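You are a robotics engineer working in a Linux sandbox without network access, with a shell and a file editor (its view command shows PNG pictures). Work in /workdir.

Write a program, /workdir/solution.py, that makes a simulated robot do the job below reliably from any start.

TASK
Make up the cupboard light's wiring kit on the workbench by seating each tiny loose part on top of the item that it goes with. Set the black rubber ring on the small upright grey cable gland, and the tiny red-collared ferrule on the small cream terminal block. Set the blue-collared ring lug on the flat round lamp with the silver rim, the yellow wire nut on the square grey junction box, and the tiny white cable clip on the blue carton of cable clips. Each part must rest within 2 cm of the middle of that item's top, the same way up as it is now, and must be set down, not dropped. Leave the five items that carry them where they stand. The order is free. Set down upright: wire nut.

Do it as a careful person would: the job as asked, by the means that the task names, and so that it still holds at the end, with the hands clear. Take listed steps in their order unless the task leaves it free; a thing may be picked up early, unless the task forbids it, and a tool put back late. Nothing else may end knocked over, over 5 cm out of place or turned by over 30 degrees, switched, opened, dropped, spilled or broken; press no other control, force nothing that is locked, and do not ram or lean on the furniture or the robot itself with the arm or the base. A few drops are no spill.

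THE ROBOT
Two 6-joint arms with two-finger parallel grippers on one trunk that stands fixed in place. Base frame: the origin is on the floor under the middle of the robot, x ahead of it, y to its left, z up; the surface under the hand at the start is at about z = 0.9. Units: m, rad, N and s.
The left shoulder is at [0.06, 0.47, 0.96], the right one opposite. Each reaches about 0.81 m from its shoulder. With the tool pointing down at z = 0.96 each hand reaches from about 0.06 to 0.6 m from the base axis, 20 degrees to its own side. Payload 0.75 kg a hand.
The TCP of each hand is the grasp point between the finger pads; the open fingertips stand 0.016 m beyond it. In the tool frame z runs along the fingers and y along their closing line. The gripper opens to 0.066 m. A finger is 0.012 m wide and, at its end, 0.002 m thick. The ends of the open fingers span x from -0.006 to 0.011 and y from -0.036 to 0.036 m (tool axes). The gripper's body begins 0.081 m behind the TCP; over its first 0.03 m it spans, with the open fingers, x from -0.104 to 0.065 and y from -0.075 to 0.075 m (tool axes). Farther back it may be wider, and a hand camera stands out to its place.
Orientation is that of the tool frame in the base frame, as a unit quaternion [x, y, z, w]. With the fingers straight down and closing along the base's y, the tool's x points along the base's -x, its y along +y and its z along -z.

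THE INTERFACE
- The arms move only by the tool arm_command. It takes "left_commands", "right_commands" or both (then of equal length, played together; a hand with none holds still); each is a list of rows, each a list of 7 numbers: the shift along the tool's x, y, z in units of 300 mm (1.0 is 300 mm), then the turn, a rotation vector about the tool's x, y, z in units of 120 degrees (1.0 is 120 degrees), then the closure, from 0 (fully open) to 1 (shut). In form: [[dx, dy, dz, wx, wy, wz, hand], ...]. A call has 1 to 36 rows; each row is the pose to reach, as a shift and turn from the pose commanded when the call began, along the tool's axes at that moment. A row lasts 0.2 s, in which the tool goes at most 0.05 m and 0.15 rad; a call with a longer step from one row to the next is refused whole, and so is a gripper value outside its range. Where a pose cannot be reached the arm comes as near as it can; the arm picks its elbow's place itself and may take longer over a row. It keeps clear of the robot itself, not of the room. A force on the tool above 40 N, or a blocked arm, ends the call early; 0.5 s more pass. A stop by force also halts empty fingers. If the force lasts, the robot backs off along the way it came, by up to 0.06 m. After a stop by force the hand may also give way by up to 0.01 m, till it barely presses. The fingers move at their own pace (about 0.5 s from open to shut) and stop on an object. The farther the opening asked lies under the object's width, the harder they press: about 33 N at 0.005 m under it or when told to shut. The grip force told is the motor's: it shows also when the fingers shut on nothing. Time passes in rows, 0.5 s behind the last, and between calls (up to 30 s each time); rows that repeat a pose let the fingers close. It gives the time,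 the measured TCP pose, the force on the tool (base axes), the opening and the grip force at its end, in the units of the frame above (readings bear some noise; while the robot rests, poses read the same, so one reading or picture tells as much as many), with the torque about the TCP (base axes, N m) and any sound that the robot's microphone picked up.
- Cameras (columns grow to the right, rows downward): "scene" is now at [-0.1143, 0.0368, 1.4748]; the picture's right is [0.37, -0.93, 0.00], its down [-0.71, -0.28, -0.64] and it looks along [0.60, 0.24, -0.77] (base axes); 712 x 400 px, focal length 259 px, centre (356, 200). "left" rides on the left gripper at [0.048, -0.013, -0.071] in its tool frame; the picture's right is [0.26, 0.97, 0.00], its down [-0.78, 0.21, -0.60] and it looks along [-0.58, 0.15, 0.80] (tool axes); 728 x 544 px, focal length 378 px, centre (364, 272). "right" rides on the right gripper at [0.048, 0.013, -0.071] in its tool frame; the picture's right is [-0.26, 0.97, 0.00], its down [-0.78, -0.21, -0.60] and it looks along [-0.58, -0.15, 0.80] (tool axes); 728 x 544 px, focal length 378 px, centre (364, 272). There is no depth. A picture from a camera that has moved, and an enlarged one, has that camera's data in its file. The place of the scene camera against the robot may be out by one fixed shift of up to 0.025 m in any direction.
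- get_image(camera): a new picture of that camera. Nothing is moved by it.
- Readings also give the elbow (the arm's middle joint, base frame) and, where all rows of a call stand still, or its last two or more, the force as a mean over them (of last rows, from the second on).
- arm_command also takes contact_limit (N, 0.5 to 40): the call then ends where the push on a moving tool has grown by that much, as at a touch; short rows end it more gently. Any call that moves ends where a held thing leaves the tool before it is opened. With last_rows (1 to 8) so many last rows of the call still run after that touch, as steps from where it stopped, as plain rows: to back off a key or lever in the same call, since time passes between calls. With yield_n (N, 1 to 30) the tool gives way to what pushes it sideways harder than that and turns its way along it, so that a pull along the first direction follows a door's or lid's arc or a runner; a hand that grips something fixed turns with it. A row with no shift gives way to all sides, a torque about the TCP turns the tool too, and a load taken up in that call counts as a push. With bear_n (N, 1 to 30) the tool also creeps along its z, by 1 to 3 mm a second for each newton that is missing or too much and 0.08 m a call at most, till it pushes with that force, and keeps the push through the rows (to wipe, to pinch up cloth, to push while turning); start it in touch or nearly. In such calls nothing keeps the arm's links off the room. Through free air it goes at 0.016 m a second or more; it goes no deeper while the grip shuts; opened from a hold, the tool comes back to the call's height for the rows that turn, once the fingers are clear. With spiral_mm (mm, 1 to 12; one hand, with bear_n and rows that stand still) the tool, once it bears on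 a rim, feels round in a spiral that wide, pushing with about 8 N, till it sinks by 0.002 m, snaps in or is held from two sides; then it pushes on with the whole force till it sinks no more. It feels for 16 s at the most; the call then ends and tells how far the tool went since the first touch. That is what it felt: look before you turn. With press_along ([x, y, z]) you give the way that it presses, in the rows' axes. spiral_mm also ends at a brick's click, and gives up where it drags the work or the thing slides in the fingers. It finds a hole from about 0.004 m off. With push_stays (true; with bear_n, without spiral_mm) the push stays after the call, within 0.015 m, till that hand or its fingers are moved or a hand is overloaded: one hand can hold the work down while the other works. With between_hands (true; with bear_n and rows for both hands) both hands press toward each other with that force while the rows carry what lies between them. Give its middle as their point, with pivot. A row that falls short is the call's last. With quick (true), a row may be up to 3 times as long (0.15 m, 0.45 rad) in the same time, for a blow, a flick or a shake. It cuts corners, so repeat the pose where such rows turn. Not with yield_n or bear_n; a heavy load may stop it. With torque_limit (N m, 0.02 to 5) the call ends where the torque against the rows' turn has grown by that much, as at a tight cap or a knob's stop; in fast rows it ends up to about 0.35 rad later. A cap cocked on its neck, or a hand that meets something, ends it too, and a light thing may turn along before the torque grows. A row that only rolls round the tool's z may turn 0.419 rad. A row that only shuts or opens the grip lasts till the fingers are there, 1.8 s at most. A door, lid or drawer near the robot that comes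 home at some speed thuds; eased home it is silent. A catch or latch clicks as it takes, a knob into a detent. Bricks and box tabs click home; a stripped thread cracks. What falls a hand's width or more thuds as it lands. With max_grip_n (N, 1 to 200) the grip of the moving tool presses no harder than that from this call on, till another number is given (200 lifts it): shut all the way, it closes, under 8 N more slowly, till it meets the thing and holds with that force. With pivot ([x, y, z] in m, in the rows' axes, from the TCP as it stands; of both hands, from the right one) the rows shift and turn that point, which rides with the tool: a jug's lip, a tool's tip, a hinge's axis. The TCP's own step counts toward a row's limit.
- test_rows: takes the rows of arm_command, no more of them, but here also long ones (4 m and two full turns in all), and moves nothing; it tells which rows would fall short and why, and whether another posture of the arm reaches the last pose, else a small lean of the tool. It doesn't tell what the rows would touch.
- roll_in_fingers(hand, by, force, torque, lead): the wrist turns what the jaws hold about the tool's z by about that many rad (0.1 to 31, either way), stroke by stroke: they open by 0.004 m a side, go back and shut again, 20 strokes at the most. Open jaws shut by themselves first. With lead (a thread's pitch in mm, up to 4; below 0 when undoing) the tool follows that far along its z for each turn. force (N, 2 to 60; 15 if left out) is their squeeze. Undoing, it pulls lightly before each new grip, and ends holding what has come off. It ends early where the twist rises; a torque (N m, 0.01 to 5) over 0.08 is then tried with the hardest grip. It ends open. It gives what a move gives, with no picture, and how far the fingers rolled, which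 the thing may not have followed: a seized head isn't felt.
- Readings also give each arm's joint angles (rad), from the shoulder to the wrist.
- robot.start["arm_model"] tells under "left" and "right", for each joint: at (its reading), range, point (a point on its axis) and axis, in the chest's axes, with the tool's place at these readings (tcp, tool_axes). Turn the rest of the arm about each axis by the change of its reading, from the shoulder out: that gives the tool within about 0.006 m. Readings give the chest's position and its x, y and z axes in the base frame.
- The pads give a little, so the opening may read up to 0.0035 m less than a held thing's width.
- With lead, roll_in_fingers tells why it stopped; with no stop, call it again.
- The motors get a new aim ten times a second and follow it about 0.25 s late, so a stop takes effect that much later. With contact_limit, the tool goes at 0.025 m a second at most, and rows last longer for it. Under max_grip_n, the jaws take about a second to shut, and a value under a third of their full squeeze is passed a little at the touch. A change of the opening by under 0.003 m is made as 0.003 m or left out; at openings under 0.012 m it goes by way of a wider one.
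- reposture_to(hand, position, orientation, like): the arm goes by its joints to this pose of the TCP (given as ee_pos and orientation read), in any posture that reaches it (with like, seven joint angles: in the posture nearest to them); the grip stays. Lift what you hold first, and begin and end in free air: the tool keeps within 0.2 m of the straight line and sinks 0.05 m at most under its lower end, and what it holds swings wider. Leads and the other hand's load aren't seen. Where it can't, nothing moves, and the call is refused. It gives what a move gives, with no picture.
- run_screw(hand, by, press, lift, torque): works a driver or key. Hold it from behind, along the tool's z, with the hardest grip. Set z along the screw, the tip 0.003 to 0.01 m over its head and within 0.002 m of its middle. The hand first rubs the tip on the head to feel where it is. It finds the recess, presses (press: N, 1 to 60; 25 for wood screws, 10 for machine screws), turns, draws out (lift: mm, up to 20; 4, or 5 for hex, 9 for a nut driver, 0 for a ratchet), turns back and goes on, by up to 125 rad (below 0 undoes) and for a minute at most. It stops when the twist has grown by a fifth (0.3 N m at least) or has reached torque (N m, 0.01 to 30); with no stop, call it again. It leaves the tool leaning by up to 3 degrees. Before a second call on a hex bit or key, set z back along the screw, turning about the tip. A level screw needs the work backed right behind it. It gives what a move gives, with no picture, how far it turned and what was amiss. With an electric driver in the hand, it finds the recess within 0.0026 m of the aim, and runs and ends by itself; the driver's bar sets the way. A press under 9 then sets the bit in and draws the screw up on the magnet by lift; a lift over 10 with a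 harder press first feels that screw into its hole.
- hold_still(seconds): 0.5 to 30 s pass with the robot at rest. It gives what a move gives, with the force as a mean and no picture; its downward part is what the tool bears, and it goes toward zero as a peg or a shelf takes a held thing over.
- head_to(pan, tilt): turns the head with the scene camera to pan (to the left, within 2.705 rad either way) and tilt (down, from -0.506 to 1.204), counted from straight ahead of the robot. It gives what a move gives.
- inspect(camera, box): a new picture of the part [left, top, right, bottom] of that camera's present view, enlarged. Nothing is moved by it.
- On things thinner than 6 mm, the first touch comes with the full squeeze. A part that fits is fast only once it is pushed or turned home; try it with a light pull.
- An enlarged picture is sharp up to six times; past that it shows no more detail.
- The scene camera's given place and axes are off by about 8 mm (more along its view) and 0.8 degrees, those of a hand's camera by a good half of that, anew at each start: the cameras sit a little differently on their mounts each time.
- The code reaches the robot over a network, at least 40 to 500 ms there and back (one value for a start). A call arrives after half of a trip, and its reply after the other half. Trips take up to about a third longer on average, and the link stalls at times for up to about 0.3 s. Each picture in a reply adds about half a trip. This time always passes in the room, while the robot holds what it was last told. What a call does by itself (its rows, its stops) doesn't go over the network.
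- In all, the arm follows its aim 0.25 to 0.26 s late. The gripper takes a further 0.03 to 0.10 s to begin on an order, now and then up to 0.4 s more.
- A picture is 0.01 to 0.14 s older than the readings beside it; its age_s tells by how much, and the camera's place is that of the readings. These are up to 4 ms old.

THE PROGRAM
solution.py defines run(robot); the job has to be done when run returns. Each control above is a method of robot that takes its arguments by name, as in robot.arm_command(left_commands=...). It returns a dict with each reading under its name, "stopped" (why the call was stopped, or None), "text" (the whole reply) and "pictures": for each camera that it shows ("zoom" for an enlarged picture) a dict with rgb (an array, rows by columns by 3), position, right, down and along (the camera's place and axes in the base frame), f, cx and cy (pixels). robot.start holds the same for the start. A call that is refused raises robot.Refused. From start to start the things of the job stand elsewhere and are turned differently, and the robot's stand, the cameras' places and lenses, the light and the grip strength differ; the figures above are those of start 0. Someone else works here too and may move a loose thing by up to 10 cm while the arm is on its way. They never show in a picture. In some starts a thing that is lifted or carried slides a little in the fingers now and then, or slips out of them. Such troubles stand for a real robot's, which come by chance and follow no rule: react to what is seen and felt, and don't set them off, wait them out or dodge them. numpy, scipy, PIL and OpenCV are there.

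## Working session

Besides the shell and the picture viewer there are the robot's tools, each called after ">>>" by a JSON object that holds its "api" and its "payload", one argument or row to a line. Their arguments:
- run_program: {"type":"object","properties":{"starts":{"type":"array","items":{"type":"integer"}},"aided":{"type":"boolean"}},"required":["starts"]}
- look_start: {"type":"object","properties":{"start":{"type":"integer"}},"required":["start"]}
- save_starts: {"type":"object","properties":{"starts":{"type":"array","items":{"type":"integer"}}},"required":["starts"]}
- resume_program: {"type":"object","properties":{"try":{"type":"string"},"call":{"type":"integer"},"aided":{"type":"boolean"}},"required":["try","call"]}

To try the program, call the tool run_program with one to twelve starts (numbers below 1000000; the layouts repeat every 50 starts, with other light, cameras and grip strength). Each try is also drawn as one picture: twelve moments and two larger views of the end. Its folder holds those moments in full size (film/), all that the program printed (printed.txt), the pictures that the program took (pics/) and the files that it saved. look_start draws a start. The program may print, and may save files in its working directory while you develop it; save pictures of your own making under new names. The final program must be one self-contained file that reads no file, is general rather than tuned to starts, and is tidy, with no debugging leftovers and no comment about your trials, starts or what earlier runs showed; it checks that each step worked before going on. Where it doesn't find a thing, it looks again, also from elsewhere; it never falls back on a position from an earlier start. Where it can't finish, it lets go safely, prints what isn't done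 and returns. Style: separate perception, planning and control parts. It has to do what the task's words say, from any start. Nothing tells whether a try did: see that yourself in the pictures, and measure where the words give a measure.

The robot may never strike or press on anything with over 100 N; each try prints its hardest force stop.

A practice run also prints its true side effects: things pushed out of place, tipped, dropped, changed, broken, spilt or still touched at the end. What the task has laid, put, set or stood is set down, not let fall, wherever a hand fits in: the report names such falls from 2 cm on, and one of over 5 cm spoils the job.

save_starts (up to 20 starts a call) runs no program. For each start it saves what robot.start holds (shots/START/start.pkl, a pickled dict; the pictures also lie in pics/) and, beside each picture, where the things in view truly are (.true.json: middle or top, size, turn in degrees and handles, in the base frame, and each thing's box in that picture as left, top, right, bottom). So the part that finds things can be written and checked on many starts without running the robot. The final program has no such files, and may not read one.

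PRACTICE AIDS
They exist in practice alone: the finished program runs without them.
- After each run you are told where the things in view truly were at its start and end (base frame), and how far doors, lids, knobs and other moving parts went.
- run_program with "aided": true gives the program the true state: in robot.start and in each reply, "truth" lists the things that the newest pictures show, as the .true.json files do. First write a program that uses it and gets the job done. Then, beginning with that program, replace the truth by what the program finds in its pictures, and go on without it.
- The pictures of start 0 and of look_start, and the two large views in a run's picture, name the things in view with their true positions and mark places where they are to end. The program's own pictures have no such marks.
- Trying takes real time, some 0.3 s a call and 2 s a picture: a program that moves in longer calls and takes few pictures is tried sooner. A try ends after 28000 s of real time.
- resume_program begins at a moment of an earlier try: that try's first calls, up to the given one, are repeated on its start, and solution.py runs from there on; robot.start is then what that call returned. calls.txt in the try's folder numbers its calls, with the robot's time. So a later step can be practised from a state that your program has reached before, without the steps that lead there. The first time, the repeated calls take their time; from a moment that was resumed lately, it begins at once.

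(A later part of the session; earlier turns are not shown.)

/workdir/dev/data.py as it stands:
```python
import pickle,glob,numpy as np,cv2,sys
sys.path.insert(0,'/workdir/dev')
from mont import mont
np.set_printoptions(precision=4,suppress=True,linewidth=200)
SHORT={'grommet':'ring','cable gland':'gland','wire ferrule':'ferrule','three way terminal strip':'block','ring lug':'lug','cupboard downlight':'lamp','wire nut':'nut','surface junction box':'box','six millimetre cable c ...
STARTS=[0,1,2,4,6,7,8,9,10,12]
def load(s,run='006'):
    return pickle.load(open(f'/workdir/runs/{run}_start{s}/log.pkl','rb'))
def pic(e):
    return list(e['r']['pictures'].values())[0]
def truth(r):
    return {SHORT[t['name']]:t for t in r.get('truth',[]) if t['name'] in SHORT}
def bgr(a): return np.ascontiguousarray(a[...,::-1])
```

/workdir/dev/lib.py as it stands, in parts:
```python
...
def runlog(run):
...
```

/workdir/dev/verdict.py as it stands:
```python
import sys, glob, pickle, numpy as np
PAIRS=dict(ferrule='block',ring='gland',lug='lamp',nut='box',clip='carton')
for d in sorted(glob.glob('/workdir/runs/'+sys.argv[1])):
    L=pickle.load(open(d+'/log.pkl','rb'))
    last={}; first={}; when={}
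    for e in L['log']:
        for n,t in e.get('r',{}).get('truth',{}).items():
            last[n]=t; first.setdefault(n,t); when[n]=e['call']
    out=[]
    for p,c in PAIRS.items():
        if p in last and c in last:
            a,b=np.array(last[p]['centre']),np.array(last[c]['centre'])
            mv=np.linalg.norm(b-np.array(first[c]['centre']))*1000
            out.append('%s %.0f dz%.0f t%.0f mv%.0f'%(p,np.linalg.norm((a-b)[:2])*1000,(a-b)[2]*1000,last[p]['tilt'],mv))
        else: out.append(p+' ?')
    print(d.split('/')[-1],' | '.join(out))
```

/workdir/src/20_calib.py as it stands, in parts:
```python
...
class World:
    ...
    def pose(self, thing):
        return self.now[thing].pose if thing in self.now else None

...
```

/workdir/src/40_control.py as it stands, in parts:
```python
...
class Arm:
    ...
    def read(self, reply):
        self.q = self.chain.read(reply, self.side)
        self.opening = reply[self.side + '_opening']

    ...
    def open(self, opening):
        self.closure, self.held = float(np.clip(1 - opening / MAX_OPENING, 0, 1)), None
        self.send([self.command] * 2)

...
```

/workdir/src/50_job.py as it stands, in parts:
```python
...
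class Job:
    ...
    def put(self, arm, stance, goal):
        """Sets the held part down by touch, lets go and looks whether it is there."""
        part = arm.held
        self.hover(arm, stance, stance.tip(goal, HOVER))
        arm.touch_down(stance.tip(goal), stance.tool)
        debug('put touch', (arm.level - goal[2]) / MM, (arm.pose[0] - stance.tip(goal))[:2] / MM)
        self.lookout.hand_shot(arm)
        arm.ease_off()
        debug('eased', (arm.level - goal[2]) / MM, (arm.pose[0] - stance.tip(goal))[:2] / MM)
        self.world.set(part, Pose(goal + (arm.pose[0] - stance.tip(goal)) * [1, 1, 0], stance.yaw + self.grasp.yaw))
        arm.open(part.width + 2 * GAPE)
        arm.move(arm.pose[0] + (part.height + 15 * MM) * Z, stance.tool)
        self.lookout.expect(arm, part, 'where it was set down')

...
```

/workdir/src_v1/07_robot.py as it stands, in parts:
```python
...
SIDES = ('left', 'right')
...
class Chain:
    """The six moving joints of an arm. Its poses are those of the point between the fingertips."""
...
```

View /workdir/runs/010_start7/film.png

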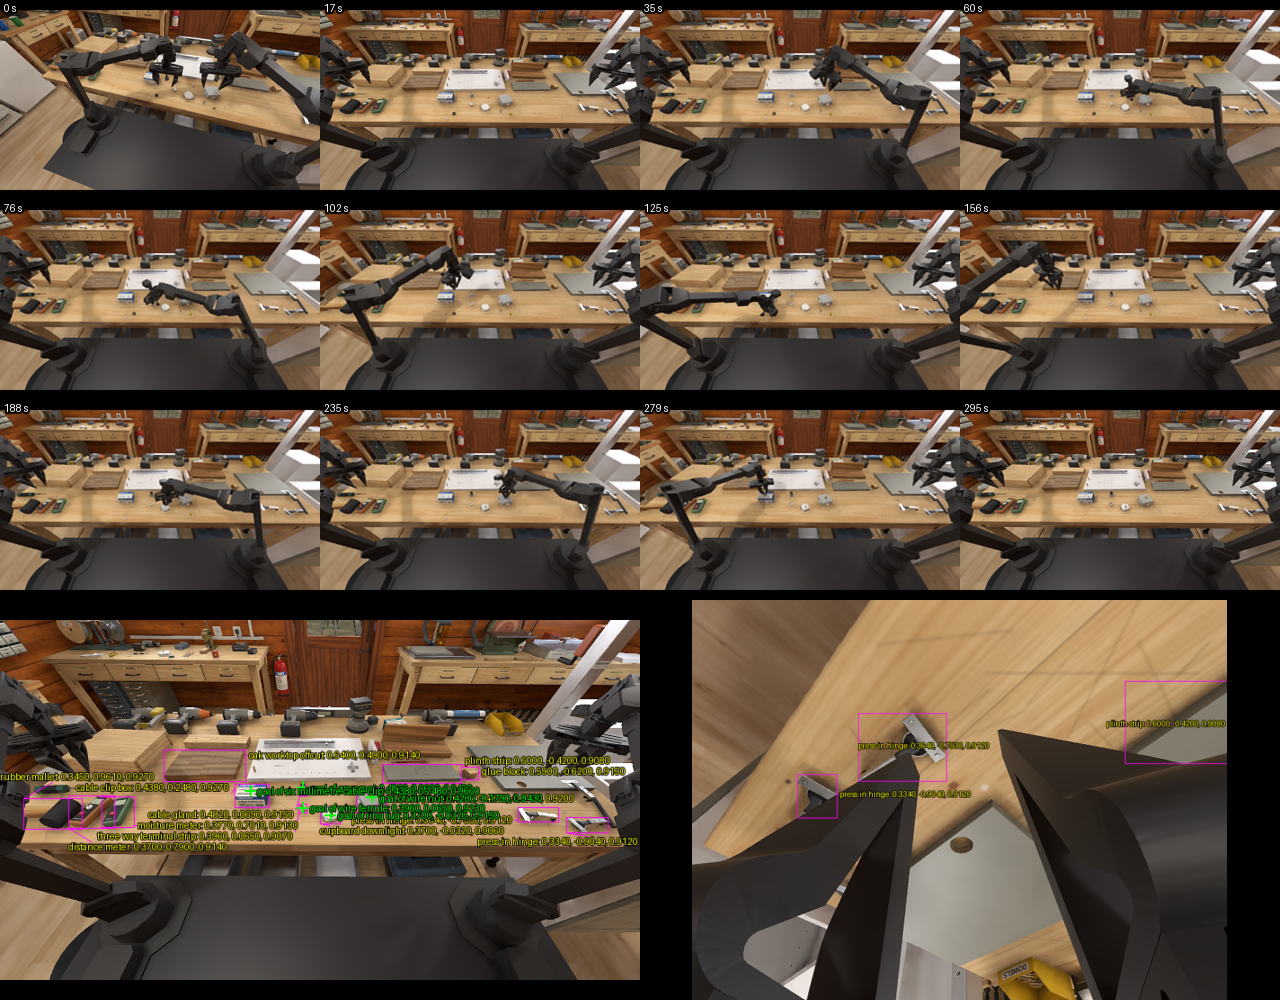

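>>> {"api": "run_program", "payload": {
  "starts": [11,13,14,15,16,17,18,19],
  "aided": true
}}

```text
start 11: the program ran to its end; ended at 337 s after 194 calls; force stops 0; side effects: none; picture: runs/011_start11/film.png
truly, at the start (base frame, m): wire nut middle [0.355, -0.183, 0.911], turned 132.0 degrees; surface junction box middle [0.528, -0.255, 0.92], turned 74.0 degrees; ring lug middle [0.432, -0.217, 0.903], turned 83.0 degrees; cupboard downlight middle [0.432, -0.12, 0.906], turned -109.0 degrees; wire ferrule middle [0.335, 0.012, 0.903], turned -72.0 degrees; three way terminal strip middle [0.527, 0.052, 0.907], turned 165.0 degrees; grommet middle [0.356, 0.076, 0.903], turned -98.0 degrees; cable gland middle [0.531, 0.004, 0.915], turned -101.0 degrees; six millimetre cable clip middle [0.45, 0.213, 0.904], turned -124.0 degrees; cable clip box middle [0.481, 0.315, 0.927], turned -137.0 degrees; front panel dowel middle [0.634, 0.272, 0.931], slid to 0.0 (shut 0.0, open 0.01); hinge plate screw middle [0.687, -0.132, 0.928], turned to 0.0 degrees (shut 0.0, open 1080.0)
truly, at the end (base frame, m): wire nut middle [0.527, -0.256, 0.951], turned 116.0 degrees; surface junction box middle [0.53, -0.255, 0.92], turned 74.0 degrees; ring lug middle [0.432, -0.113, 0.915], turned 91.0 degrees; cupboard downlight middle [0.432, -0.12, 0.906], turned -109.0 degrees; three way terminal strip middle [0.528, 0.051, 0.907], turned 164.0 degrees; grommet middle [0.529, 0.005, 0.933], turned -82.0 degrees; cable gland middle [0.532, 0.003, 0.915], turned -101.0 degrees; six millimetre cable clip middle [0.48, 0.315, 0.959], turned -150.0 degrees; cable clip box middle [0.481, 0.315, 0.927], turned -137.0 degrees; moisture meter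 power button middle [0.397, 0.695, 0.929], slid to -0.0 (shut 0.0, open 0.002); moisture meter middle [0.427, 0.701, 0.913], turned -78.0 degrees; press-in hinge middle [0.414, -0.753, 0.912], turned -10.0 degrees; measure button middle [0.423, 0.79, 0.931], slid to -0.0 (shut 0.0, open 0.002); distance meter middle [0.42, 0.79, 0.914], turned -96.0 degrees; press-in hinge middle [0.384, -0.904, 0.912], turned 6.0 degrees; glue block middle [0.64, -0.62, 0.915], turned -76.0 degrees
truly, parts that move: front panel dowel slides from 0 (shut) to 10 (open) mm: 0 at the start, 0 to 0 on the way, 0 at the end; hinge plate screw turns from 0 (shut) to 1080 (open) degrees: 0 at the start, 0 to 0 on the way, 0 at the end; middle panel dowel slides from 0 (shut) to 10 (open) mm: 0 at the start, 0 to 0 on the way, 0 at the end; moisture meter power button slides from 0 (shut) to 2 (open) mm: -0 at the start, -0 to -0 on the way, -0 at the end; measure button slides from 0 (shut) to 2 (open) mm: -0 at the start, -0 to -0 on the way, -0 at the end; misplaced screw turns from 0 (shut) to 1080 (open) degrees: 1080 at the start, 1080 to 1080 on the way, 1080 at the end; back runner screw turns from 0 (shut) to 1080 (open) degrees: 0 at the start, 0 to 0 on the way, 0 at the end; back runner screw thread slides from 0 (shut) to 9 (open) mm: 0 at the start, 0 to 0 on the way, 0 at the end

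start 13: the program ran to its end; ended at 291 s after 187 calls; force stops 0; side effects: none; picture: runs/011_start13/film.png
truly, at the start (base frame, m): wire nut middle [0.443, -0.254, 0.911], turned 30.0 degrees; surface junction box middle [0.482, -0.183, 0.92], turned -168.0 degrees; ring lug middle [0.323, -0.055, 0.903], turned -105.0 degrees; cupboard downlight middle [0.462, -0.078, 0.906], turned -74.0 degrees; wire ferrule middle [0.357, 0.046, 0.903], turned -15.0 degrees; three way terminal strip middle [0.481, 0.052, 0.907], turned 40.0 degrees; grommet middle [0.397, 0.156, 0.903], turned -52.0 degrees; cable gland middle [0.431, 0.083, 0.915], turned 65.0 degrees; six millimetre cable clip middle [0.462, 0.142, 0.904], turned -7.0 degrees; cable clip box middle [0.501, 0.243, 0.927], turned 86.0 degrees; front panel dowel middle [0.634, 0.272, 0.931], slid to 0.0 (shut 0.0, open 0.01); middle panel dowel middle [0.714, 0.274, 0.931], slid to 0.0 (shut 0.0, open 0.01); hinge plate screw middle [0.687, -0.132, 0.928], turned to 0.0 degrees (shut 0.0, open 1080.0)
truly, at the end (base frame, m): wire nut middle [0.482, -0.182, 0.951], turned 30.0 degrees; surface junction box middle [0.484, -0.182, 0.92], turned -168.0 degrees; ring lug middle [0.46, -0.083, 0.915], turned -120.0 degrees; cupboard downlight middle [0.463, -0.077, 0.906], turned -74.0 degrees; three way terminal strip middle [0.483, 0.051, 0.907], turned 40.0 degrees; grommet middle [0.432, 0.082, 0.933], turned -50.0 degrees; cable gland middle [0.432, 0.081, 0.915], turned 66.0 degrees; six millimetre cable clip middle [0.501, 0.244, 0.959], turned 1.0 degrees; cable clip box middle [0.501, 0.243, 0.927], turned 86.0 degrees; moisture meter power button middle [0.397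, 0.695, 0.929], slid to -0.0 (shut 0.0, open 0.002); moisture meter middle [0.427, 0.701, 0.913], turned -78.0 degrees; press-in hinge middle [0.414, -0.753, 0.912], turned -10.0 degrees; distance meter power button middle [0.394, 0.793, 0.931], slid to -0.0 (shut 0.0, open 0.002); measure button middle [0.423, 0.79, 0.931], slid to -0.0 (shut 0.0, open 0.002); distance meter middle [0.42, 0.79, 0.914], turned -96.0 degrees; rubber mallet middle [0.395, 0.961, 0.927], turned -87.0 degrees
truly, parts that move: front panel dowel slides from 0 (shut) to 10 (open) mm: 0 at the start, 0 to 0 on the way, 0 at the end; middle panel dowel slides from 0 (shut) to 10 (open) mm: 0 at the start, 0 to 0 on the way, 0 at the end; hinge plate screw turns from 0 (shut) to 1080 (open) degrees: 0 at the start, 0 to 0 on the way, 0 at the end; moisture meter power button slides from 0 (shut) to 2 (open) mm: -0 at the start, -0 to -0 on the way, -0 at the end; distance meter power button slides from 0 (shut) to 2 (open) mm: -0 at the start, -0 to -0 on the way, -0 at the end; measure button slides from 0 (shut) to 2 (open) mm: -0 at the start, -0 to -0 on the way, -0 at the end; misplaced screw turns from 0 (shut) to 1080 (open) degrees: 1080 at the start, 1080 to 1080 on the way, 1080 at the end; back runner screw turns from 0 (shut) to 1080 (open) degrees: 0 at the start, 0 to 0 on the way, 0 at the end

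start 14: the program ran to its end; ended at 281 s after 181 calls; force stops 0; side effects: none; picture: runs/011_start14/film.png
truly, at the start (base frame, m): wire nut middle [0.393, -0.301, 0.911], turned 150.0 degrees; surface junction box middle [0.464, -0.29, 0.92], turned -11.0 degrees; ring lug middle [0.363, -0.103, 0.903], turned -140.0 degrees; cupboard downlight middle [0.449, -0.036, 0.906], turned -154.0 degrees; wire ferrule middle [0.413, 0.15, 0.903], turned 177.0 degrees; three way terminal strip middle [0.352, 0.053, 0.907], turned -158.0 degrees; grommet middle [0.459, 0.048, 0.903], turned 176.0 degrees; cable gland middle [0.406, 0.096, 0.915], turned -147.0 degrees; six millimetre cable clip middle [0.368, 0.148, 0.904], turned -153.0 degrees; cable clip box middle [0.421, 0.267, 0.927], turned 20.0 degrees; hinge plate screw middle [0.637, -0.132, 0.928], turned to 0.0 degrees (shut 0.0, open 1080.0); hinge plate screw thread middle [0.637, -0.132, 0.923], slid to 0.0 (shut 0.0, open 0.009); front panel dowel middle [0.584, 0.272, 0.931], slid to 0.0 (shut 0.0, open 0.01); plinth strip middle [0.6, -0.42, 0.908], turned -88.0 degrees; misplaced screw middle [0.669, 0.079, 0.917], turned to 1080.0 degrees (shut 0.0, open 1080.0); cam lock middle [0.726, -0.174, 0.918], turned to 0.0 degrees (shut 0.0, open 180.0)
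truly, at the end (base frame, m): wire nut middle [0.463, -0.289, 0.951], turned 151.0 degrees; surface junction box middle [0.465, -0.289, 0.92], turned -11.0 degrees; cupboard downlight middle [0.449, -0.036, 0.906], turned -154.0 degrees; three way terminal strip middle [0.353, 0.051, 0.907], turned -158.0 degrees; grommet middle [0.406, 0.094, 0.933], turned 177.0 degrees; cable gland middle [0.407, 0.094, 0.915], turned -147.0 degrees; six millimetre cable clip middle [0.42, 0.267, 0.959], turned -165.0 degrees; cable clip box middle [0.421, 0.267, 0.927], turned 20.0 degrees; moisture meter middle [0.377, 0.701, 0.913], turned -78.0 degrees; press-in hinge middle [0.364, -0.753, 0.912], turned -10.0 degrees; distance meter power button middle [0.344, 0.793, 0.931], slid to -0.0 (shut 0.0, open 0.002); measure button middle [0.373, 0.79, 0.931], slid to -0.0 (shut 0.0, open 0.002); distance meter middle [0.37, 0.79, 0.914], turned -96.0 degrees; glue block middle [0.59, -0.62, 0.915], turned -76.0 degrees; press-in hinge middle [0.334, -0.904, 0.912], turned 6.0 degrees; rubber mallet middle [0.345, 0.961, 0.927], turned -87.0 degrees
truly, parts that move: hinge plate screw turns from 0 (shut) to 1080 (open) degrees: 0 at the start, 0 to 0 on the way, 0 at the end; hinge plate screw thread slides from 0 (shut) to 9 (open) mm: 0 at the start, 0 to 0 on the way, 0 at the end; front panel dowel slides from 0 (shut) to 10 (open) mm: 0 at the start, 0 to 0 on the way, 0 at the end; misplaced screw turns from 0 (shut) to 1080 (open) degrees: 1080 at the start, 1080 to 1080 on the way, 1080 at the end; cam lock turns from 0 (shut) to 180 (open) degrees: 0 at the start, 0 to 0 on the way, 0 at the end; middle panel dowel slides from 0 (shut) to 10 (open) mm: 0 at the start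, 0 to 0 on the way, 0 at the end; distance meter power button slides from 0 (shut) to 2 (open) mm: -0 at the start, -0 to -0 on the way, -0 at the end; measure button slides from 0 (shut) to 2 (open) mm: -0 at the start, -0 to -0 on the way, -0 at the end

start 15: the program ran to its end; ended at 342 s after 198 calls; force stops 0; side effects: none; picture: runs/011_start15/film.png
truly, at the start (base frame, m): wire nut middle [0.417, -0.214, 0.911], turned -75.0 degrees; surface junction box middle [0.48, -0.18, 0.92], turned 90.0 degrees; ring lug middle [0.335, 0.044, 0.903], turned -177.0 degrees; cupboard downlight middle [0.471, -0.081, 0.906], turned -172.0 degrees; wire ferrule middle [0.432, 0.099, 0.903], turned 80.0 degrees; three way terminal strip middle [0.487, 0.007, 0.907], turned 60.0 degrees; grommet middle [0.363, 0.173, 0.903], turned 134.0 degrees; cable gland middle [0.512, 0.217, 0.915], turned -174.0 degrees; six millimetre cable clip middle [0.465, 0.146, 0.904], turned -24.0 degrees; cable clip box middle [0.427, 0.315, 0.927], turned 64.0 degrees; press-in hinge middle [0.364, -0.753, 0.912], turned -10.0 degrees; press-in hinge middle [0.334, -0.904, 0.912], turned 6.0 degrees; glue block middle [0.59, -0.62, 0.915], turned -76.0 degrees; bar handle middle [0.4, -1.0, 0.905], turned -20.0 degrees; seated hinge middle [0.49, -0.993, 0.919], turned -89.0 degrees; front panel dowel middle [0.584, 0.272, 0.931], slid to 0.0 (shut 0.0, open 0.01)
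truly, at the end (base frame, m): wire nut middle [0.477, -0.18, 0.951], turned -76.0 degrees; surface junction box middle [0.48, -0.18, 0.92], turned 90.0 degrees; ring lug middle [0.466, -0.08, 0.915], turned 180.0 degrees; cupboard downlight middle [0.471, -0.081, 0.906], turned -172.0 degrees; three way terminal strip middle [0.489, 0.005, 0.907], turned 60.0 degrees; grommet middle [0.512, 0.218, 0.933], turned 149.0 degrees; cable gland middle [0.512, 0.217, 0.915], turned -175.0 degrees; six millimetre cable clip middle [0.424, 0.315, 0.959], turned -15.0 degrees; cable clip box middle [0.427, 0.315, 0.927], turned 64.0 degrees; moisture meter power button middle [0.346, 0.695, 0.929], slid to -0.0 (shut 0.0, open 0.002); moisture meter middle [0.377, 0.702, 0.913], turned -78.0 degrees; press-in hinge middle [0.364, -0.753, 0.912], turned -10.0 degrees; measure button middle [0.373, 0.79, 0.931], slid to -0.0 (shut 0.0, open 0.002); distance meter middle [0.37, 0.79, 0.914], turned -96.0 degrees; glue block middle [0.59, -0.62, 0.915], turned -76.0 degrees; press-in hinge middle [0.334, -0.904, 0.912], turned 6.0 degrees
truly, parts that move: front panel dowel slides from 0 (shut) to 10 (open) mm: 0 at the start, 0 to 0 on the way, 0 at the end; moisture meter power button slides from 0 (shut) to 2 (open) mm: -0 at the start, -0 to -0 on the way, -0 at the end; measure button slides from 0 (shut) to 2 (open) mm: -0 at the start, -0 to -0 on the way, -0 at the end; middle panel dowel slides from 0 (shut) to 10 (open) mm: 0 at the start, 0 to 0 on the way, 0 at the end; misplaced screw turns from 0 (shut) to 1080 (open) degrees: 1080 at the start, 1080 to 1080 on the way, 1080 at the end; hinge plate screw turns from 0 (shut) to 1080 (open) degrees: 0 at the start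, 0 to 0 on the way, 0 at the end; hinge plate screw thread slides from 0 (shut) to 9 (open) mm: 0 at the start, 0 to 0 on the way, 0 at the end; cam lock turns from 0 (shut) to 180 (open) degrees: 0 at the start, 0 to 0 on the way, 0 at the end

start 16: the program ran to its end; ended at 303 s after 183 calls; force stops 0; side effects: none; picture: runs/011_start16/film.png
truly, at the start (base frame, m): wire nut middle [0.426, -0.086, 0.911], turned -178.0 degrees; surface junction box middle [0.521, -0.263, 0.92], turned 7.0 degrees; cupboard downlight middle [0.525, -0.125, 0.906], turned 3.0 degrees; wire ferrule middle [0.329, -0.057, 0.903], turned -154.0 degrees; three way terminal strip middle [0.483, -0.006, 0.907], turned 136.0 degrees; grommet middle [0.414, 0.092, 0.903], turned 90.0 degrees; cable gland middle [0.495, 0.064, 0.915], turned 102.0 degrees; six millimetre cable clip middle [0.338, 0.148, 0.904], turned -42.0 degrees; cable clip box middle [0.461, 0.266, 0.927], turned 20.0 degrees; press-in hinge middle [0.414, -0.803, 0.912], turned -10.0 degrees; press-in hinge middle [0.384, -0.954, 0.912], turned 6.0 degrees; glue block middle [0.64, -0.67, 0.915], turned -76.0 degrees; bar handle middle [0.45, -1.05, 0.905], turned -20.0 degrees; seated hinge middle [0.54, -1.043, 0.919], turned -89.0 degrees; front panel dowel middle [0.634, 0.222, 0.931], slid to 0.0 (shut 0.0, open 0.01); plinth strip middle [0.65, -0.47, 0.908], turned -88.0 degrees
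truly, at the end (base frame, m): wire nut middle [0.52, -0.263, 0.951], turned 167.0 degrees; surface junction box middle [0.522, -0.262, 0.92], turned 7.0 degrees; ring lug middle [0.52, -0.128, 0.915], turned -150.0 degrees; cupboard downlight middle [0.526, -0.124, 0.906], turned 3.0 degrees; three way terminal strip middle [0.483, -0.006, 0.907], turned 136.0 degrees; grommet middle [0.497, 0.065, 0.933], turned 91.0 degrees; cable gland middle [0.495, 0.064, 0.915], turned 102.0 degrees; six millimetre cable clip middle [0.454, 0.267, 0.959], turned -14.0 degrees; cable clip box middle [0.461, 0.266, 0.927], turned 20.0 degrees; moisture meter power button middle [0.397, 0.645, 0.929], slid to -0.0 (shut 0.0, open 0.002); moisture meter middle [0.427, 0.651, 0.913], turned -78.0 degrees; distance meter power button middle [0.394, 0.743, 0.931], slid to -0.0 (shut 0.0, open 0.002); measure button middle [0.423, 0.74, 0.931], slid to -0.0 (shut 0.0, open 0.002); distance meter middle [0.42, 0.74, 0.914], turned -96.0 degrees; press-in hinge middle [0.414, -0.803, 0.912], turned -10.0 degrees; rubber mallet middle [0.395, 0.911, 0.927], turned -87.0 degrees
truly, parts that move: front panel dowel slides from 0 (shut) to 10 (open) mm: 0 at the start, 0 to 0 on the way, 0 at the end; moisture meter power button slides from 0 (shut) to 2 (open) mm: -0 at the start, -0 to -0 on the way, -0 at the end; distance meter power button slides from 0 (shut) to 2 (open) mm: -0 at the start, -0 to -0 on the way, -0 at the end; measure button slides from 0 (shut) to 2 (open) mm: -0 at the start, -0 to -0 on the way, -0 at the end; hinge plate screw turns from 0 (shut) to 1080 (open) degrees: 0 at the start, 0 to 0 on the way, 0 at the end; misplaced screw turns from 0 (shut) to 1080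 (open) degrees: 1080 at the start, 1080 to 1080 on the way, 1080 at the end; hinge plate screw thread slides from 0 (shut) to 9 (open) mm: 0 at the start, 0 to 0 on the way, 0 at the end; middle panel dowel slides from 0 (shut) to 10 (open) mm: 0 at the start, 0 to 0 on the way, 0 at the end

start 17: the program ran to its end; ended at 279 s after 182 calls; force stops 0; side effects: none; picture: runs/011_start17/film.png
truly, at the start (base frame, m): wire nut middle [0.332, -0.165, 0.911], turned 30.0 degrees; surface junction box middle [0.425, -0.22, 0.92], turned 91.0 degrees; ring lug middle [0.413, -0.111, 0.903], turned 136.0 degrees; cupboard downlight middle [0.48, -0.103, 0.906], turned -7.0 degrees; three way terminal strip middle [0.43, 0.125, 0.907], turned -136.0 degrees; grommet middle [0.344, 0.215, 0.903], turned 151.0 degrees; cable gland middle [0.481, 0.182, 0.915], turned 20.0 degrees; six millimetre cable clip middle [0.463, 0.265, 0.904], turned -80.0 degrees; cable clip box middle [0.447, 0.399, 0.927], turned 18.0 degrees; front panel dowel middle [0.584, 0.322, 0.931], slid to 0.0 (shut 0.0, open 0.01); hinge plate screw middle [0.637, -0.082, 0.928], turned to 0.0 degrees (shut 0.0, open 1080.0); misplaced screw middle [0.669, 0.129, 0.917], turned to 1080.0 degrees (shut 0.0, open 1080.0); middle panel dowel middle [0.664, 0.324, 0.931], slid to 0.0 (shut 0.0, open 0.01)
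truly, at the end (base frame, m): wire nut middle [0.425, -0.22, 0.951], turned 15.0 degrees; surface junction box middle [0.426, -0.22, 0.92], turned 91.0 degrees; ring lug middle [0.474, -0.103, 0.915], turned -165.0 degrees; cupboard downlight middle [0.482, -0.102, 0.906], turned -7.0 degrees; three way terminal strip middle [0.43, 0.124, 0.907], turned -136.0 degrees; grommet middle [0.481, 0.182, 0.933], turned 166.0 degrees; cable gland middle [0.482, 0.182, 0.915], turned 20.0 degrees; six millimetre cable clip middle [0.447, 0.398, 0.959], turned -60.0 degrees; cable clip box middle [0.447, 0.399, 0.927], turned 18.0 degrees; press-in hinge middle [0.364, -0.703, 0.912], turned -10.0 degrees; moisture meter power button middle [0.347, 0.745, 0.929], slid to -0.0 (shut 0.0, open 0.002); moisture meter middle [0.377, 0.751, 0.913], turned -78.0 degrees; press-in hinge middle [0.334, -0.854, 0.912], turned 6.0 degrees; distance meter middle [0.37, 0.84, 0.914], turned -96.0 degrees; glue block middle [0.59, -0.57, 0.915], turned -76.0 degrees; oak worktop offcut middle [0.64, 0.54, 0.914], turned -88.0 degrees
truly, parts that move: front panel dowel slides from 0 (shut) to 10 (open) mm: 0 at the start, 0 to 0 on the way, 0 at the end; hinge plate screw turns from 0 (shut) to 1080 (open) degrees: 0 at the start, 0 to 0 on the way, 0 at the end; misplaced screw turns from 0 (shut) to 1080 (open) degrees: 1080 at the start, 1080 to 1080 on the way, 1080 at the end; middle panel dowel slides from 0 (shut) to 10 (open) mm: 0 at the start, 0 to 0 on the way, 0 at the end; moisture meter power button slides from 0 (shut) to 2 (open) mm: -0 at the start, -0 to -0 on the way, -0 at the end; distance meter power button slides from 0 (shut) to 2 (open) mm: -0 at the start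, -0 to -0 on the way, -0 at the end; measure button slides from 0 (shut) to 2 (open) mm: -0 at the start, -0 to -0 on the way, -0 at the end; hinge plate screw thread slides from 0 (shut) to 9 (open) mm: 0 at the start, 0 to 0 on the way, 0 at the end

start 18: the program ran to its end; ended at 371 s after 203 calls; force stops 0; side effects: none; picture: runs/011_start18/film.png
truly, at the start (base frame, m): wire nut middle [0.338, -0.148, 0.911], turned -65.0 degrees; surface junction box middle [0.452, -0.19, 0.92], turned 100.0 degrees; ring lug middle [0.311, 0.058, 0.903], turned 165.0 degrees; cupboard downlight middle [0.421, -0.086, 0.906], turned -23.0 degrees; three way terminal strip middle [0.472, 0.005, 0.907], turned -40.0 degrees; grommet middle [0.461, 0.194, 0.903], turned 14.0 degrees; cable gland middle [0.441, 0.101, 0.915], turned -119.0 degrees; six millimetre cable clip middle [0.416, 0.178, 0.904], turned 173.0 degrees; cable clip box middle [0.43, 0.289, 0.927], turned -151.0 degrees; hinge plate screw middle [0.637, -0.131, 0.928], turned to 0.0 degrees (shut 0.0, open 1080.0); front panel dowel middle [0.584, 0.272, 0.931], slid to 0.0 (shut 0.0, open 0.01)
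truly, at the end (base frame, m): wire nut middle [0.45, -0.192, 0.951], turned -80.0 degrees; surface junction box middle [0.452, -0.19, 0.92], turned 100.0 degrees; ring lug middle [0.421, -0.081, 0.915], turned 119.0 degrees; cupboard downlight middle [0.421, -0.087, 0.906], turned -23.0 degrees; three way terminal strip middle [0.474, 0.003, 0.907], turned -40.0 degrees; grommet middle [0.442, 0.101, 0.933], turned -1.0 degrees; cable gland middle [0.441, 0.101, 0.915], turned -118.0 degrees; six millimetre cable clip middle [0.428, 0.289, 0.959], turned -180.0 degrees; cable clip box middle [0.43, 0.289, 0.927], turned -151.0 degrees; moisture meter middle [0.377, 0.702, 0.913], turned -78.0 degrees; press-in hinge middle [0.364, -0.753, 0.912], turned -10.0 degrees; measure button middle [0.373, 0.79, 0.931], slid to -0.0 (shut 0.0, open 0.002); distance meter middle [0.37, 0.79, 0.914], turned -96.0 degrees; glue block middle [0.59, -0.62, 0.915], turned -76.0 degrees; press-in hinge middle [0.334, -0.904, 0.912], turned 6.0 degrees; rubber mallet middle [0.345, 0.961, 0.927], turned -87.0 degrees
truly, parts that move: hinge plate screw turns from 0 (shut) to 1080 (open) degrees: 0 at the start, 0 to 0 on the way, 0 at the end; front panel dowel slides from 0 (shut) to 10 (open) mm: 0 at the start, 0 to 0 on the way, 0 at the end; middle panel dowel slides from 0 (shut) to 10 (open) mm: 0 at the start, 0 to 0 on the way, 0 at the end; measure button slides from 0 (shut) to 2 (open) mm: -0 at the start, -0 to -0 on the way, -0 at the end; misplaced screw turns from 0 (shut) to 1080 (open) degrees: 1080 at the start, 1080 to 1080 on the way, 1080 at the end; cam lock turns from 0 (shut) to 180 (open) degrees: 0 at the start, 0 to 0 on the way, 0 at the end; back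 runner screw turns from 0 (shut) to 1080 (open) degrees: 0 at the start, 0 to 0 on the way, 0 at the end; back runner screw thread slides from 0 (shut) to 9 (open) mm: 0 at the start, 0 to 0 on the way, 0 at the end

start 19: the program ran to its end; ended at 338 s after 193 calls; force stops 0; side effects: none; picture: runs/011_start19/film.png
truly, at the start (base frame, m): surface junction box middle [0.473, -0.197, 0.92], turned -161.0 degrees; ring lug middle [0.348, -0.141, 0.903], turned -172.0 degrees; cupboard downlight middle [0.452, -0.011, 0.906], turned -50.0 degrees; wire ferrule middle [0.343, 0.127, 0.903], turned 53.0 degrees; three way terminal strip middle [0.445, 0.215, 0.907], turned 33.0 degrees; grommet middle [0.359, 0.164, 0.903], turned 5.0 degrees; cable gland middle [0.41, 0.087, 0.915], turned -114.0 degrees; six millimetre cable clip middle [0.428, 0.36, 0.904], turned -103.0 degrees; cable clip box middle [0.361, 0.315, 0.927], turned -69.0 degrees; front panel dowel middle [0.584, 0.322, 0.931], slid to 0.0 (shut 0.0, open 0.01); middle panel dowel middle [0.664, 0.324, 0.931], slid to 0.0 (shut 0.0, open 0.01); misplaced screw middle [0.669, 0.129, 0.917], turned to 1080.0 degrees (shut 0.0, open 1080.0); hinge plate screw middle [0.637, -0.081, 0.928], turned to 0.0 degrees (shut 0.0, open 1080.0); hinge plate screw thread middle [0.637, -0.081, 0.923], slid to 0.0 (shut 0.0, open 0.009); cabinet side panel middle [0.7, 0.1, 0.913], turned -88.0 degrees
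truly, at the end (base frame, m): wire nut middle [0.473, -0.197, 0.951], turned -138.0 degrees; surface junction box middle [0.474, -0.197, 0.92], turned -161.0 degrees; cupboard downlight middle [0.453, -0.009, 0.906], turned -50.0 degrees; wire ferrule middle [0.444, 0.216, 0.917], turned 30.0 degrees; three way terminal strip middle [0.445, 0.215, 0.907], turned 33.0 degrees; grommet middle [0.411, 0.085, 0.933], turned 5.0 degrees; cable gland middle [0.411, 0.086, 0.915], turned -114.0 degrees; six millimetre cable clip middle [0.359, 0.316, 0.959], turned -149.0 degrees; cable clip box middle [0.361, 0.315, 0.927], turned -69.0 degrees; press-in hinge middle [0.364, -0.703, 0.912], turned -10.0 degrees; moisture meter power button middle [0.346, 0.745, 0.929], slid to -0.0 (shut 0.0, open 0.002); moisture meter middle [0.377, 0.752, 0.913], turned -78.0 degrees; distance meter power button middle [0.343, 0.843, 0.931], slid to -0.0 (shut 0.0, open 0.002); measure button middle [0.373, 0.84, 0.931], slid to -0.0 (shut 0.0, open 0.002); distance meter middle [0.37, 0.84, 0.914], turned -96.0 degrees; press-in hinge middle [0.334, -0.854, 0.912], turned 6.0 degrees
truly, parts that move: front panel dowel slides from 0 (shut) to 10 (open) mm: 0 at the start, 0 to 0 on the way, 0 at the end; middle panel dowel slides from 0 (shut) to 10 (open) mm: 0 at the start, 0 to 0 on the way, 0 at the end; misplaced screw turns from 0 (shut) to 1080 (open) degrees: 1080 at the start, 1080 to 1080 on the way, 1080 at the end; hinge plate screw turns from 0 (shut) to 1080 (open) degrees: 0 at the start, 0 to 0 on the way, 0 at the end; hinge plate screw thread slides from 0 (shut) to 9 (open) mm: 0 at the start, 0 to 0 on the way, 0 at the end; moisture meter power button slides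 from 0 (shut) to 2 (open) mm: -0 at the start, -0 to -0 on the way, -0 at the end; measure button slides from 0 (shut) to 2 (open) mm: -0 at the start, -0 to -0 on the way, -0 at the end; distance meter power button slides from 0 (shut) to 2 (open) mm: -0 at the start, -0 to -0 on the way, -0 at the end
```

```bash
cd /workdir && python dev/verdict.py '011_*'; for d in runs/011_*; do echo $d; grep -E "TROUBLE|STOP|RELAY|Trace" $d/debug.txt; grep -E "gripped|put touch|eased" $d/debug.txt | sed -E 's/^\[[0-9]+ [0-9]+s\] //; s/gripped/G/; s/put touch/PT/; s/eased/E/; s/\[.*//' | tr '\n' ' '; echo; done
```

```text
011_start11 ferrule 1 dz10 t0 mv1 | ring 4 dz18 t0 mv1 | lug 7 dz9 t0 mv0 | nut 3 dz31 t0 mv2 | clip 1 dz32 t0 mv0
011_start13 ferrule 2 dz10 t0 mv2 | ring 1 dz18 t0 mv2 | lug 7 dz9 t0 mv1 | nut 2 dz31 t0 mv2 | clip 1 dz32 t0 mv0
011_start14 ferrule 1 dz10 t0 mv2 | ring 1 dz18 t0 mv2 | lug 3 dz9 t0 mv0 | nut 2 dz31 t0 mv1 | clip 1 dz32 t0 mv0
011_start15 ferrule 1 dz10 t0 mv3 | ring 1 dz18 t0 mv0 | lug 5 dz9 t0 mv0 | nut 3 dz31 t0 mv0 | clip 3 dz32 t0 mv0
011_start16 ferrule 3 dz10 t0 mv0 | ring 2 dz18 t0 mv0 | lug 7 dz9 t0 mv1 | nut 2 dz31 t0 mv1 | clip 7 dz32 t0 mv0
011_start17 ferrule 0 dz10 t0 mv1 | ring 1 dz18 t0 mv1 | lug 8 dz9 t0 mv2 | nut 1 dz31 t0 mv1 | clip 1 dz32 t0 mv0
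011_start18 ferrule 4 dz10 t0 mv3 | ring 1 dz18 t0 mv0 | lug 6 dz9 t0 mv1 | nut 3 dz31 t0 mv0 | clip 2 dz32 t0 mv0
011_start19 ferrule 1 dz10 t0 mv0 | ring 1 dz18 t0 mv1 | lug 5 dz9 t0 mv2 | nut 1 dz31 t0 mv1 | clip 2 dz32 t0 mv0
runs/011_start11
G 6.20 PT -0.10  E 1.20  G 19.80 PT 0.86  E 1.83  G 6.10 PT -0.42  E 0.55  G 11.80 PT 0.63  E 1.76  G 6.90 PT -0.11  E 0.62  
runs/011_start13
G 6.20 PT 0.97  E 1.67  G 20.20 PT 0.65  E 2.25  G 6.20 PT 0.54  E 1.59  G 11.70 PT -1.43  E -0.81  G 6.90 PT 2.40  E 4.49  
runs/011_start14
G 6.10 PT -0.44  E 0.16  G 20.60 PT -0.08  E 1.01  G 6.10 PT -0.77  E 1.29  G 11.40 PT 0.63  E 1.66  G 7.60 PT 0.11  E 0.92  
runs/011_start15
G 6.30 PT 0.35  E 1.06  G 20.00 PT -1.17  E -0.01  G 6.20 PT -0.11  E 0.69  G 11.30 PT -0.14  E 1.40  G 7.10 PT -0.34  E 0.29  
runs/011_start16
G 6.10 PT -0.52  E 0.44  G 20.50 PT 0.42  E 1.72  G 6.10 PT -0.74  E -0.03  G 12.20 PT -0.85  E -0.22  G 7.20 PT 0.68  E 1.36  
runs/011_start17
G 6.00 PT 0.50  E 2.34  G 20.60 PT -1.01  E 1.02  G 6.20 PT 0.72  E 3.63  G 12.00 PT 0.41  E 1.44  G 7.20 PT -1.62  E -0.69  
runs/011_start18
G 6.30 PT 1.81  E 3.00  G 20.30 PT 6.40  E 7.81  G 6.00 PT -0.08  E 0.54  G 11.80 PT 0.18  E 0.81  G 7.00 PT 0.10  E 0.86  
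runs/011_start19
G 6.20 PT -0.56  E 0.85  G 20.60 PT 1.53  E 2.22  G 6.20 PT -0.06  E 1.67  G 12.00 PT -0.46  E 1.21  G 7.20 PT -0.04  E 0.75  
```

```bash
cd /workdir && sed -n '/PART rubber/,/PART ring lug/p' runs/011_start18/debug.txt; cat dev/lib.py | head -60; cat dev/show.py
```

```text
[55 108s] PART rubber ring 0.13 [('left', 0, array([1.3, 0.4])), ('left', 0, array([0.9, 0.3]))]
[64 126s] touch level 0.13
[65 126s] miss [ 0.4 -0.2 -0.1]
[66 130s] gripped 20.30
[68 132s]     truth: ring 0.462 0.195 0.919 14 0
[69 135s]     truth: ring 0.445 0.103 0.971 -2 0
[71 138s]     truth: ring 0.441 0.101 0.953 -1 1
[72 140s]     truth: ring 0.44 0.101 0.939 -1 0
[73 141s]     truth: ring 0.442 0.1 0.939 -1 0
[74 143s]     truth: ring 0.442 0.101 0.934 -1 0
[76 146s]     truth: ring 0.444 0.099 0.94 -1 1
[76 146s] put touch 6.40 [ 2.6 -1.7]
[84 154s]     truth: ring 0.442 0.101 0.942 -1 0
[84 154s] eased 7.81 [ 1.1 -0.3]
[85 155s]     truth: ring 0.442 0.101 0.933 -1 0
[87 158s] PART ring lug 0.92 [('left', 32, array([1.7, 1.3])), ('left', 32, array([ 0.9, -0.1]))]
import glob,sys
sys.path.insert(0,'/workdir/dev')
from data import *
exec(''.join(open(f).read() for f in sorted(glob.glob('/workdir/src/*.py'))))
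def debug(*a): pass
def debug_find(*a): pass
TH=dict(ring=RING,ferrule=FERRULE,lug=LUG,nut=NUT,clip=CLIP,gland=GLAND,block=BLOCK,lamp=LAMP,box=BOX,carton=CARTON)
NM={v:k for k,v in TH.items()}
def tfoot(t): return np.array([*t['centre'][:2],t['foot_top_z'][0]])
def crop(view,thing,pose,S=200,txt='',draw=True,k=1.5):
    cam=view.camera; P=np.vstack([cam.project(pose.place(p.points)) for p in thing.patches])
    c=(P.min(0)+P.max(0))/2; h=max((P.max(0)-P.min(0)).max()/2*k,10); s=S/2/h
    M=np.array([[s,0,S/2-s*c[0]],[0,s,S/2-s*c[1]]])
    im=cv2.warpAffine(bgr(view.rgb),M,(S,S),flags=cv2.INTER_CUBIC)
    if draw:
        px,n,*_=edge_points(view,thing,pose)
        for u in (px-c)*s+S/2: cv2.circle(im,(int(u[0]*16),int(u[1]*16)),8,(0,255,0),-1,cv2.LINE_AA,4)
    cv2.putText(im,txt,(2,12),0,0.42,(255,255,255),1,cv2.LINE_AA)
    return im
def runlog(run):
    import os
    d=glob.glob(f'/workdir/runs/{run}')[0]; D=pickle.load(open(d+'/log.pkl','rb'))
    F=[f for f in sorted(glob.glob(d+'/pics/*.png'),key=lambda f:int(os.path.basename(f).split('_')[0])) if not os.path.basename(f).startswith('000')]
    P=[e for e in D['log'] if e['name'] in('get_image','inspect')]
    assert len(F)==len(P),(len(F),len(P))
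    for e,f in zip(P,F): e['file']=f
    D['pics']={e['call']:e for e in P}
    return D
def epic(e):
    p=dict(list(e['r']['pictures'].values())[0]); p['rgb']=bgr(cv2.imread(e['file'])); return p
def replay(D,e):
    st=D['start']; W=World({h:Chain(st,h) for h in SIDES}); W.errors=e['errors']; W.mounts={k:Camera(**v) for k,v in e['mounts'].items()}
    for th in THINGS:
        if th.name in e['now']: W.now[th]=Spot(Pose(*e['now'][th.name]))
    return W
def eshot(e):
    p=epic(e); cam=e['kw']['camera']
    if cam=='scene': return Shot('scene',p)
    hidden=[finger(e['opening']-MM,side,75*MM)*[1.15,1.03,1]+MM*Z for side in (1,-1)]
    return Shot(cam,p,e['q'],hidden+([e['load']] if e['held'] else []))
# show.py cols width run:call,call[:crop] ...
from lib import *
ims=[]
for a in sys.argv[3:]:
    run,calls,*c=a.split(':'); D=runlog(run)
    for k in calls.split(','):
        k=min(D['pics'],key=lambda x:abs(x-int(k)-0.1)); im=cv2.imread(D['pics'][k]['file'])
        if c and im.shape[0]==544: im=im[80:350,184:544]
        im=cv2.resize(im,(int(sys.argv[2]),im.shape[0]*int(sys.argv[2])//im.shape[1]),interpolation=cv2.INTER_CUBIC if c else cv2.INTER_AREA)
        cv2.putText(im,f'{run[-2:]}:{k}',(3,14),0,0.5,(0,255,0),1,cv2.LINE_AA); ims.append(im)
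cv2.imwrite('/workdir/pics/m.png',mont(ims,int(sys.argv[1])))
```

```bash
cd /workdir && cat > dev/inhand.py <<'EOF'
"""Position of the held part (truth) in the hand's read frame over time: shows slides."""
import sys, glob, pickle, numpy as np
from scipy.spatial.transform import Rotation as R
np.set_printoptions(precision=1, suppress=True, linewidth=200)
NAMES={'ferrule':'ferrule','rubber ring':'ring','ring lug':'lug','wire nut':'nut','cable clip':'clip'}
for d in sorted(glob.glob('/workdir/runs/'+sys.argv[1])):
    L=pickle.load(open(d+'/log.pkl','rb'))
    out=[]; cur=None
    for e in L['log']:
        if e.get('held') and e['name']=='get_image':
            n=NAMES[e['held']]; t=e['r']['truth'].get(n)
            if not t: continue
            side=e['kw']['camera']; r=e['r']
            p=np.array(r[side+'_ee_pos']); A=R.from_quat(r[side+'_orientation']).as_matrix()
            out.append((n,e['call'],(np.array(t['centre'])-p)@A*1000,t['tilt'],r[side+'_opening']*1000))
    s=[]
    for i,o in enumerate(out):
        if i and out[i-1][0]==o[0] and o[1]-out[i-1][1]<12:
            dd=o[2]-out[i-1][2]
            if abs(dd).max()>float(sys.argv[2]) or abs(o[3]-out[i-1][3])>3 or abs(o[4]-out[i-1][4])>0.5: s.append('%s@%d d%s tilt%g op%.1f->%.1f'%(o[0],o[1],dd,o[3],out[i-1][4],o[4]))
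    print(d.split('/')[-1],'; '.join(s))
EOF
python dev/inhand.py '01[01]_*' 3.5
```

```text
Traceback (most recent call last):
  File "/workdir/dev/inhand.py", line 14, in <module>
    p=np.array(r[side+'_ee_pos']); A=R.from_quat(r[side+'_orientation']).as_matrix()
               ~^^^^^^^^^^^^^^^^
KeyError: 'left_ee_pos'
```

```bash
cd /workdir && cat > dev/trace.py <<'EOF'
# trace.py run first last
from lib import *
np.set_printoptions(precision=1, suppress=True, linewidth=200)
D=runlog(sys.argv[1]); a,b=int(sys.argv[2]),int(sys.argv[3])
ch={h:Chain(D['start'],h) for h in SIDES}
for e in D['log']:
    if a<=e['call']<=b:
        if e['name']=='follow':
            c=ch[e['side']]; print('    follow',e['side'],'target',c.pose(e['qt'])[0]*1000,'got',c.pose(e['q'])[0]*1000,'cmd',c.pose(e['c'])[0]*1000,'w',e['w'],'dq',(e['q']-e['qt'])*1000,e['done'])
        else:
            r=e['r']; s=''
            for h in SIDES:
                if h+'_ee_pos' in r and (len(sys.argv)<5 or sys.argv[4]==h[0]):
                    s+=' %s %s F%s op %.1f'%(h[0],ch[h].pose(ch[h].read(r,h))[0]*1000,np.array(r[h+'_contact_force']),r[h+'_opening']*1000)
            print(e['call'],e['name'],'%.1f'%r.get('t',0),s,r.get('stopped') or '')
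EOF
cd dev && python trace.py 011_start18 69 86 l
```

```text
69 arm_command 135.2  l [444.3  99.5 965.8] F[-14.9  16.1  -5.2] op 20.3 
    follow left target [444.7 100.3 968.8] got [444.3  99.5 965.8] cmd [444.8  98.  975.2] w [ 1.  1. -1. -1.  1. -1.] dq [ 2.8  5.7 -0.1 -3.  -1.1 -1.3] True
70 get_image 0.0  
71 arm_command 137.7  l [440.3  97.3 948.3] F[ 20.2 -20.2   4.8] op 20.3 
    follow left target [440.8  98.  950.7] got [440.3  97.3 948.3] cmd [439.3  96.  975. ] w [ 1. -1.  1.  1. -1.  1.] dq [ 0.7  3.9  1.3  2.6 -2.2 -2.3] True
72 arm_command 139.6  l [439.4  98.  933.8] F[ 20.2 -19.8   3.6] op 20.3 
    follow left target [440.7  98.1 935.7] got [439.4  98.  933.8] cmd [440.3  96.3 960. ] w [ 1. -1.  1. -1. -1.  1.] dq [ 2.5 -4.2 13.8 -1.2 -9.6  1.3] True
73 arm_command 141.4  l [441.   97.5 934.1] F[-17.7  16.7  -6.3] op 20.3 
    follow left target [440.7  98.1 935.7] got [441.   97.5 934.1] cmd [443.5  97.6 942.2] w [-1.  1. -1.  1.  1. -1.] dq [ 0.5  5.7 -4.4 -0.2  1.  -0.8] True
74 arm_command 143.2  l [441.8  98.1 928.3] F[ 19.3 -18.1   5.5] op 20.3 
    follow left target [440.7  98.1 926.7] got [441.8  98.1 928.3] cmd [442.8  98.4 951. ] w [-1. -1.  1.  1. -1. -1.] dq [-1.6 -1.  -3.5  0.5  0.1 -1.5] True
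75 arm_command 145.0  l [442.1  97.9 928.2] F[11.2 -8.8 19.5] op 20.3 
    follow left target [440.7  98.2 922.3] got [442.1  97.9 928.2] cmd [439.2  96.1 923.1] w [ 1.  1.  1.  1. -1.  1.] dq [-0.1 -5.5 -9.7 -3.4  5.8  4.1] True
76 arm_command 146.2  l [443.3  96.4 935.3] F[-9.9 11.4 -2.1] op 20.3 
77 get_image 0.0  
78 arm_command 147.7  l [443.4  96.3 935.2] F[-5.9  6.4 -0.7] op 20.3 
79 arm_command 148.7  l [443.4  96.3 935.2] F[-1.   1.9  0.4] op 20.3 
80 arm_command 149.7  l [443.3  96.4 935.2] F[-0.4  1.  -1.7] op 20.3 
81 arm_command 150.7  l [442.8  96.8 935.2] F[-4.3  3.6 -3.4] op 20.3 
82 arm_command 152.0  l [442.3  97.6 935.2] F[-4.3  3.9 -4.4] op 20.3 
83 arm_command 153.0  l [442.   98.  935.4] F[-5.5  6.1 -4.9] op 20.3 
84 arm_command 154.0  l [441.9  97.8 936.6] F[-10.    8.9  -6.8] op 20.3 
85 arm_command 155.4  l [441.9  97.8 936.8] F[ 6.3 -6.   1.3] op 39.3 
86 arm_command 157.5  l [442.4  96.2 957.4] F[-12.7  12.9  -4.1] op 39.3 
    follow left target [442.1  97.7 958.8] got [442.4  96.2 957.4] cmd [443.1  96.1 965.2] w [ 0.  1. -1.  1.  1. -1.] dq [  1.8  12.1 -16.8  -0.6   9.4  -0.9] True
```

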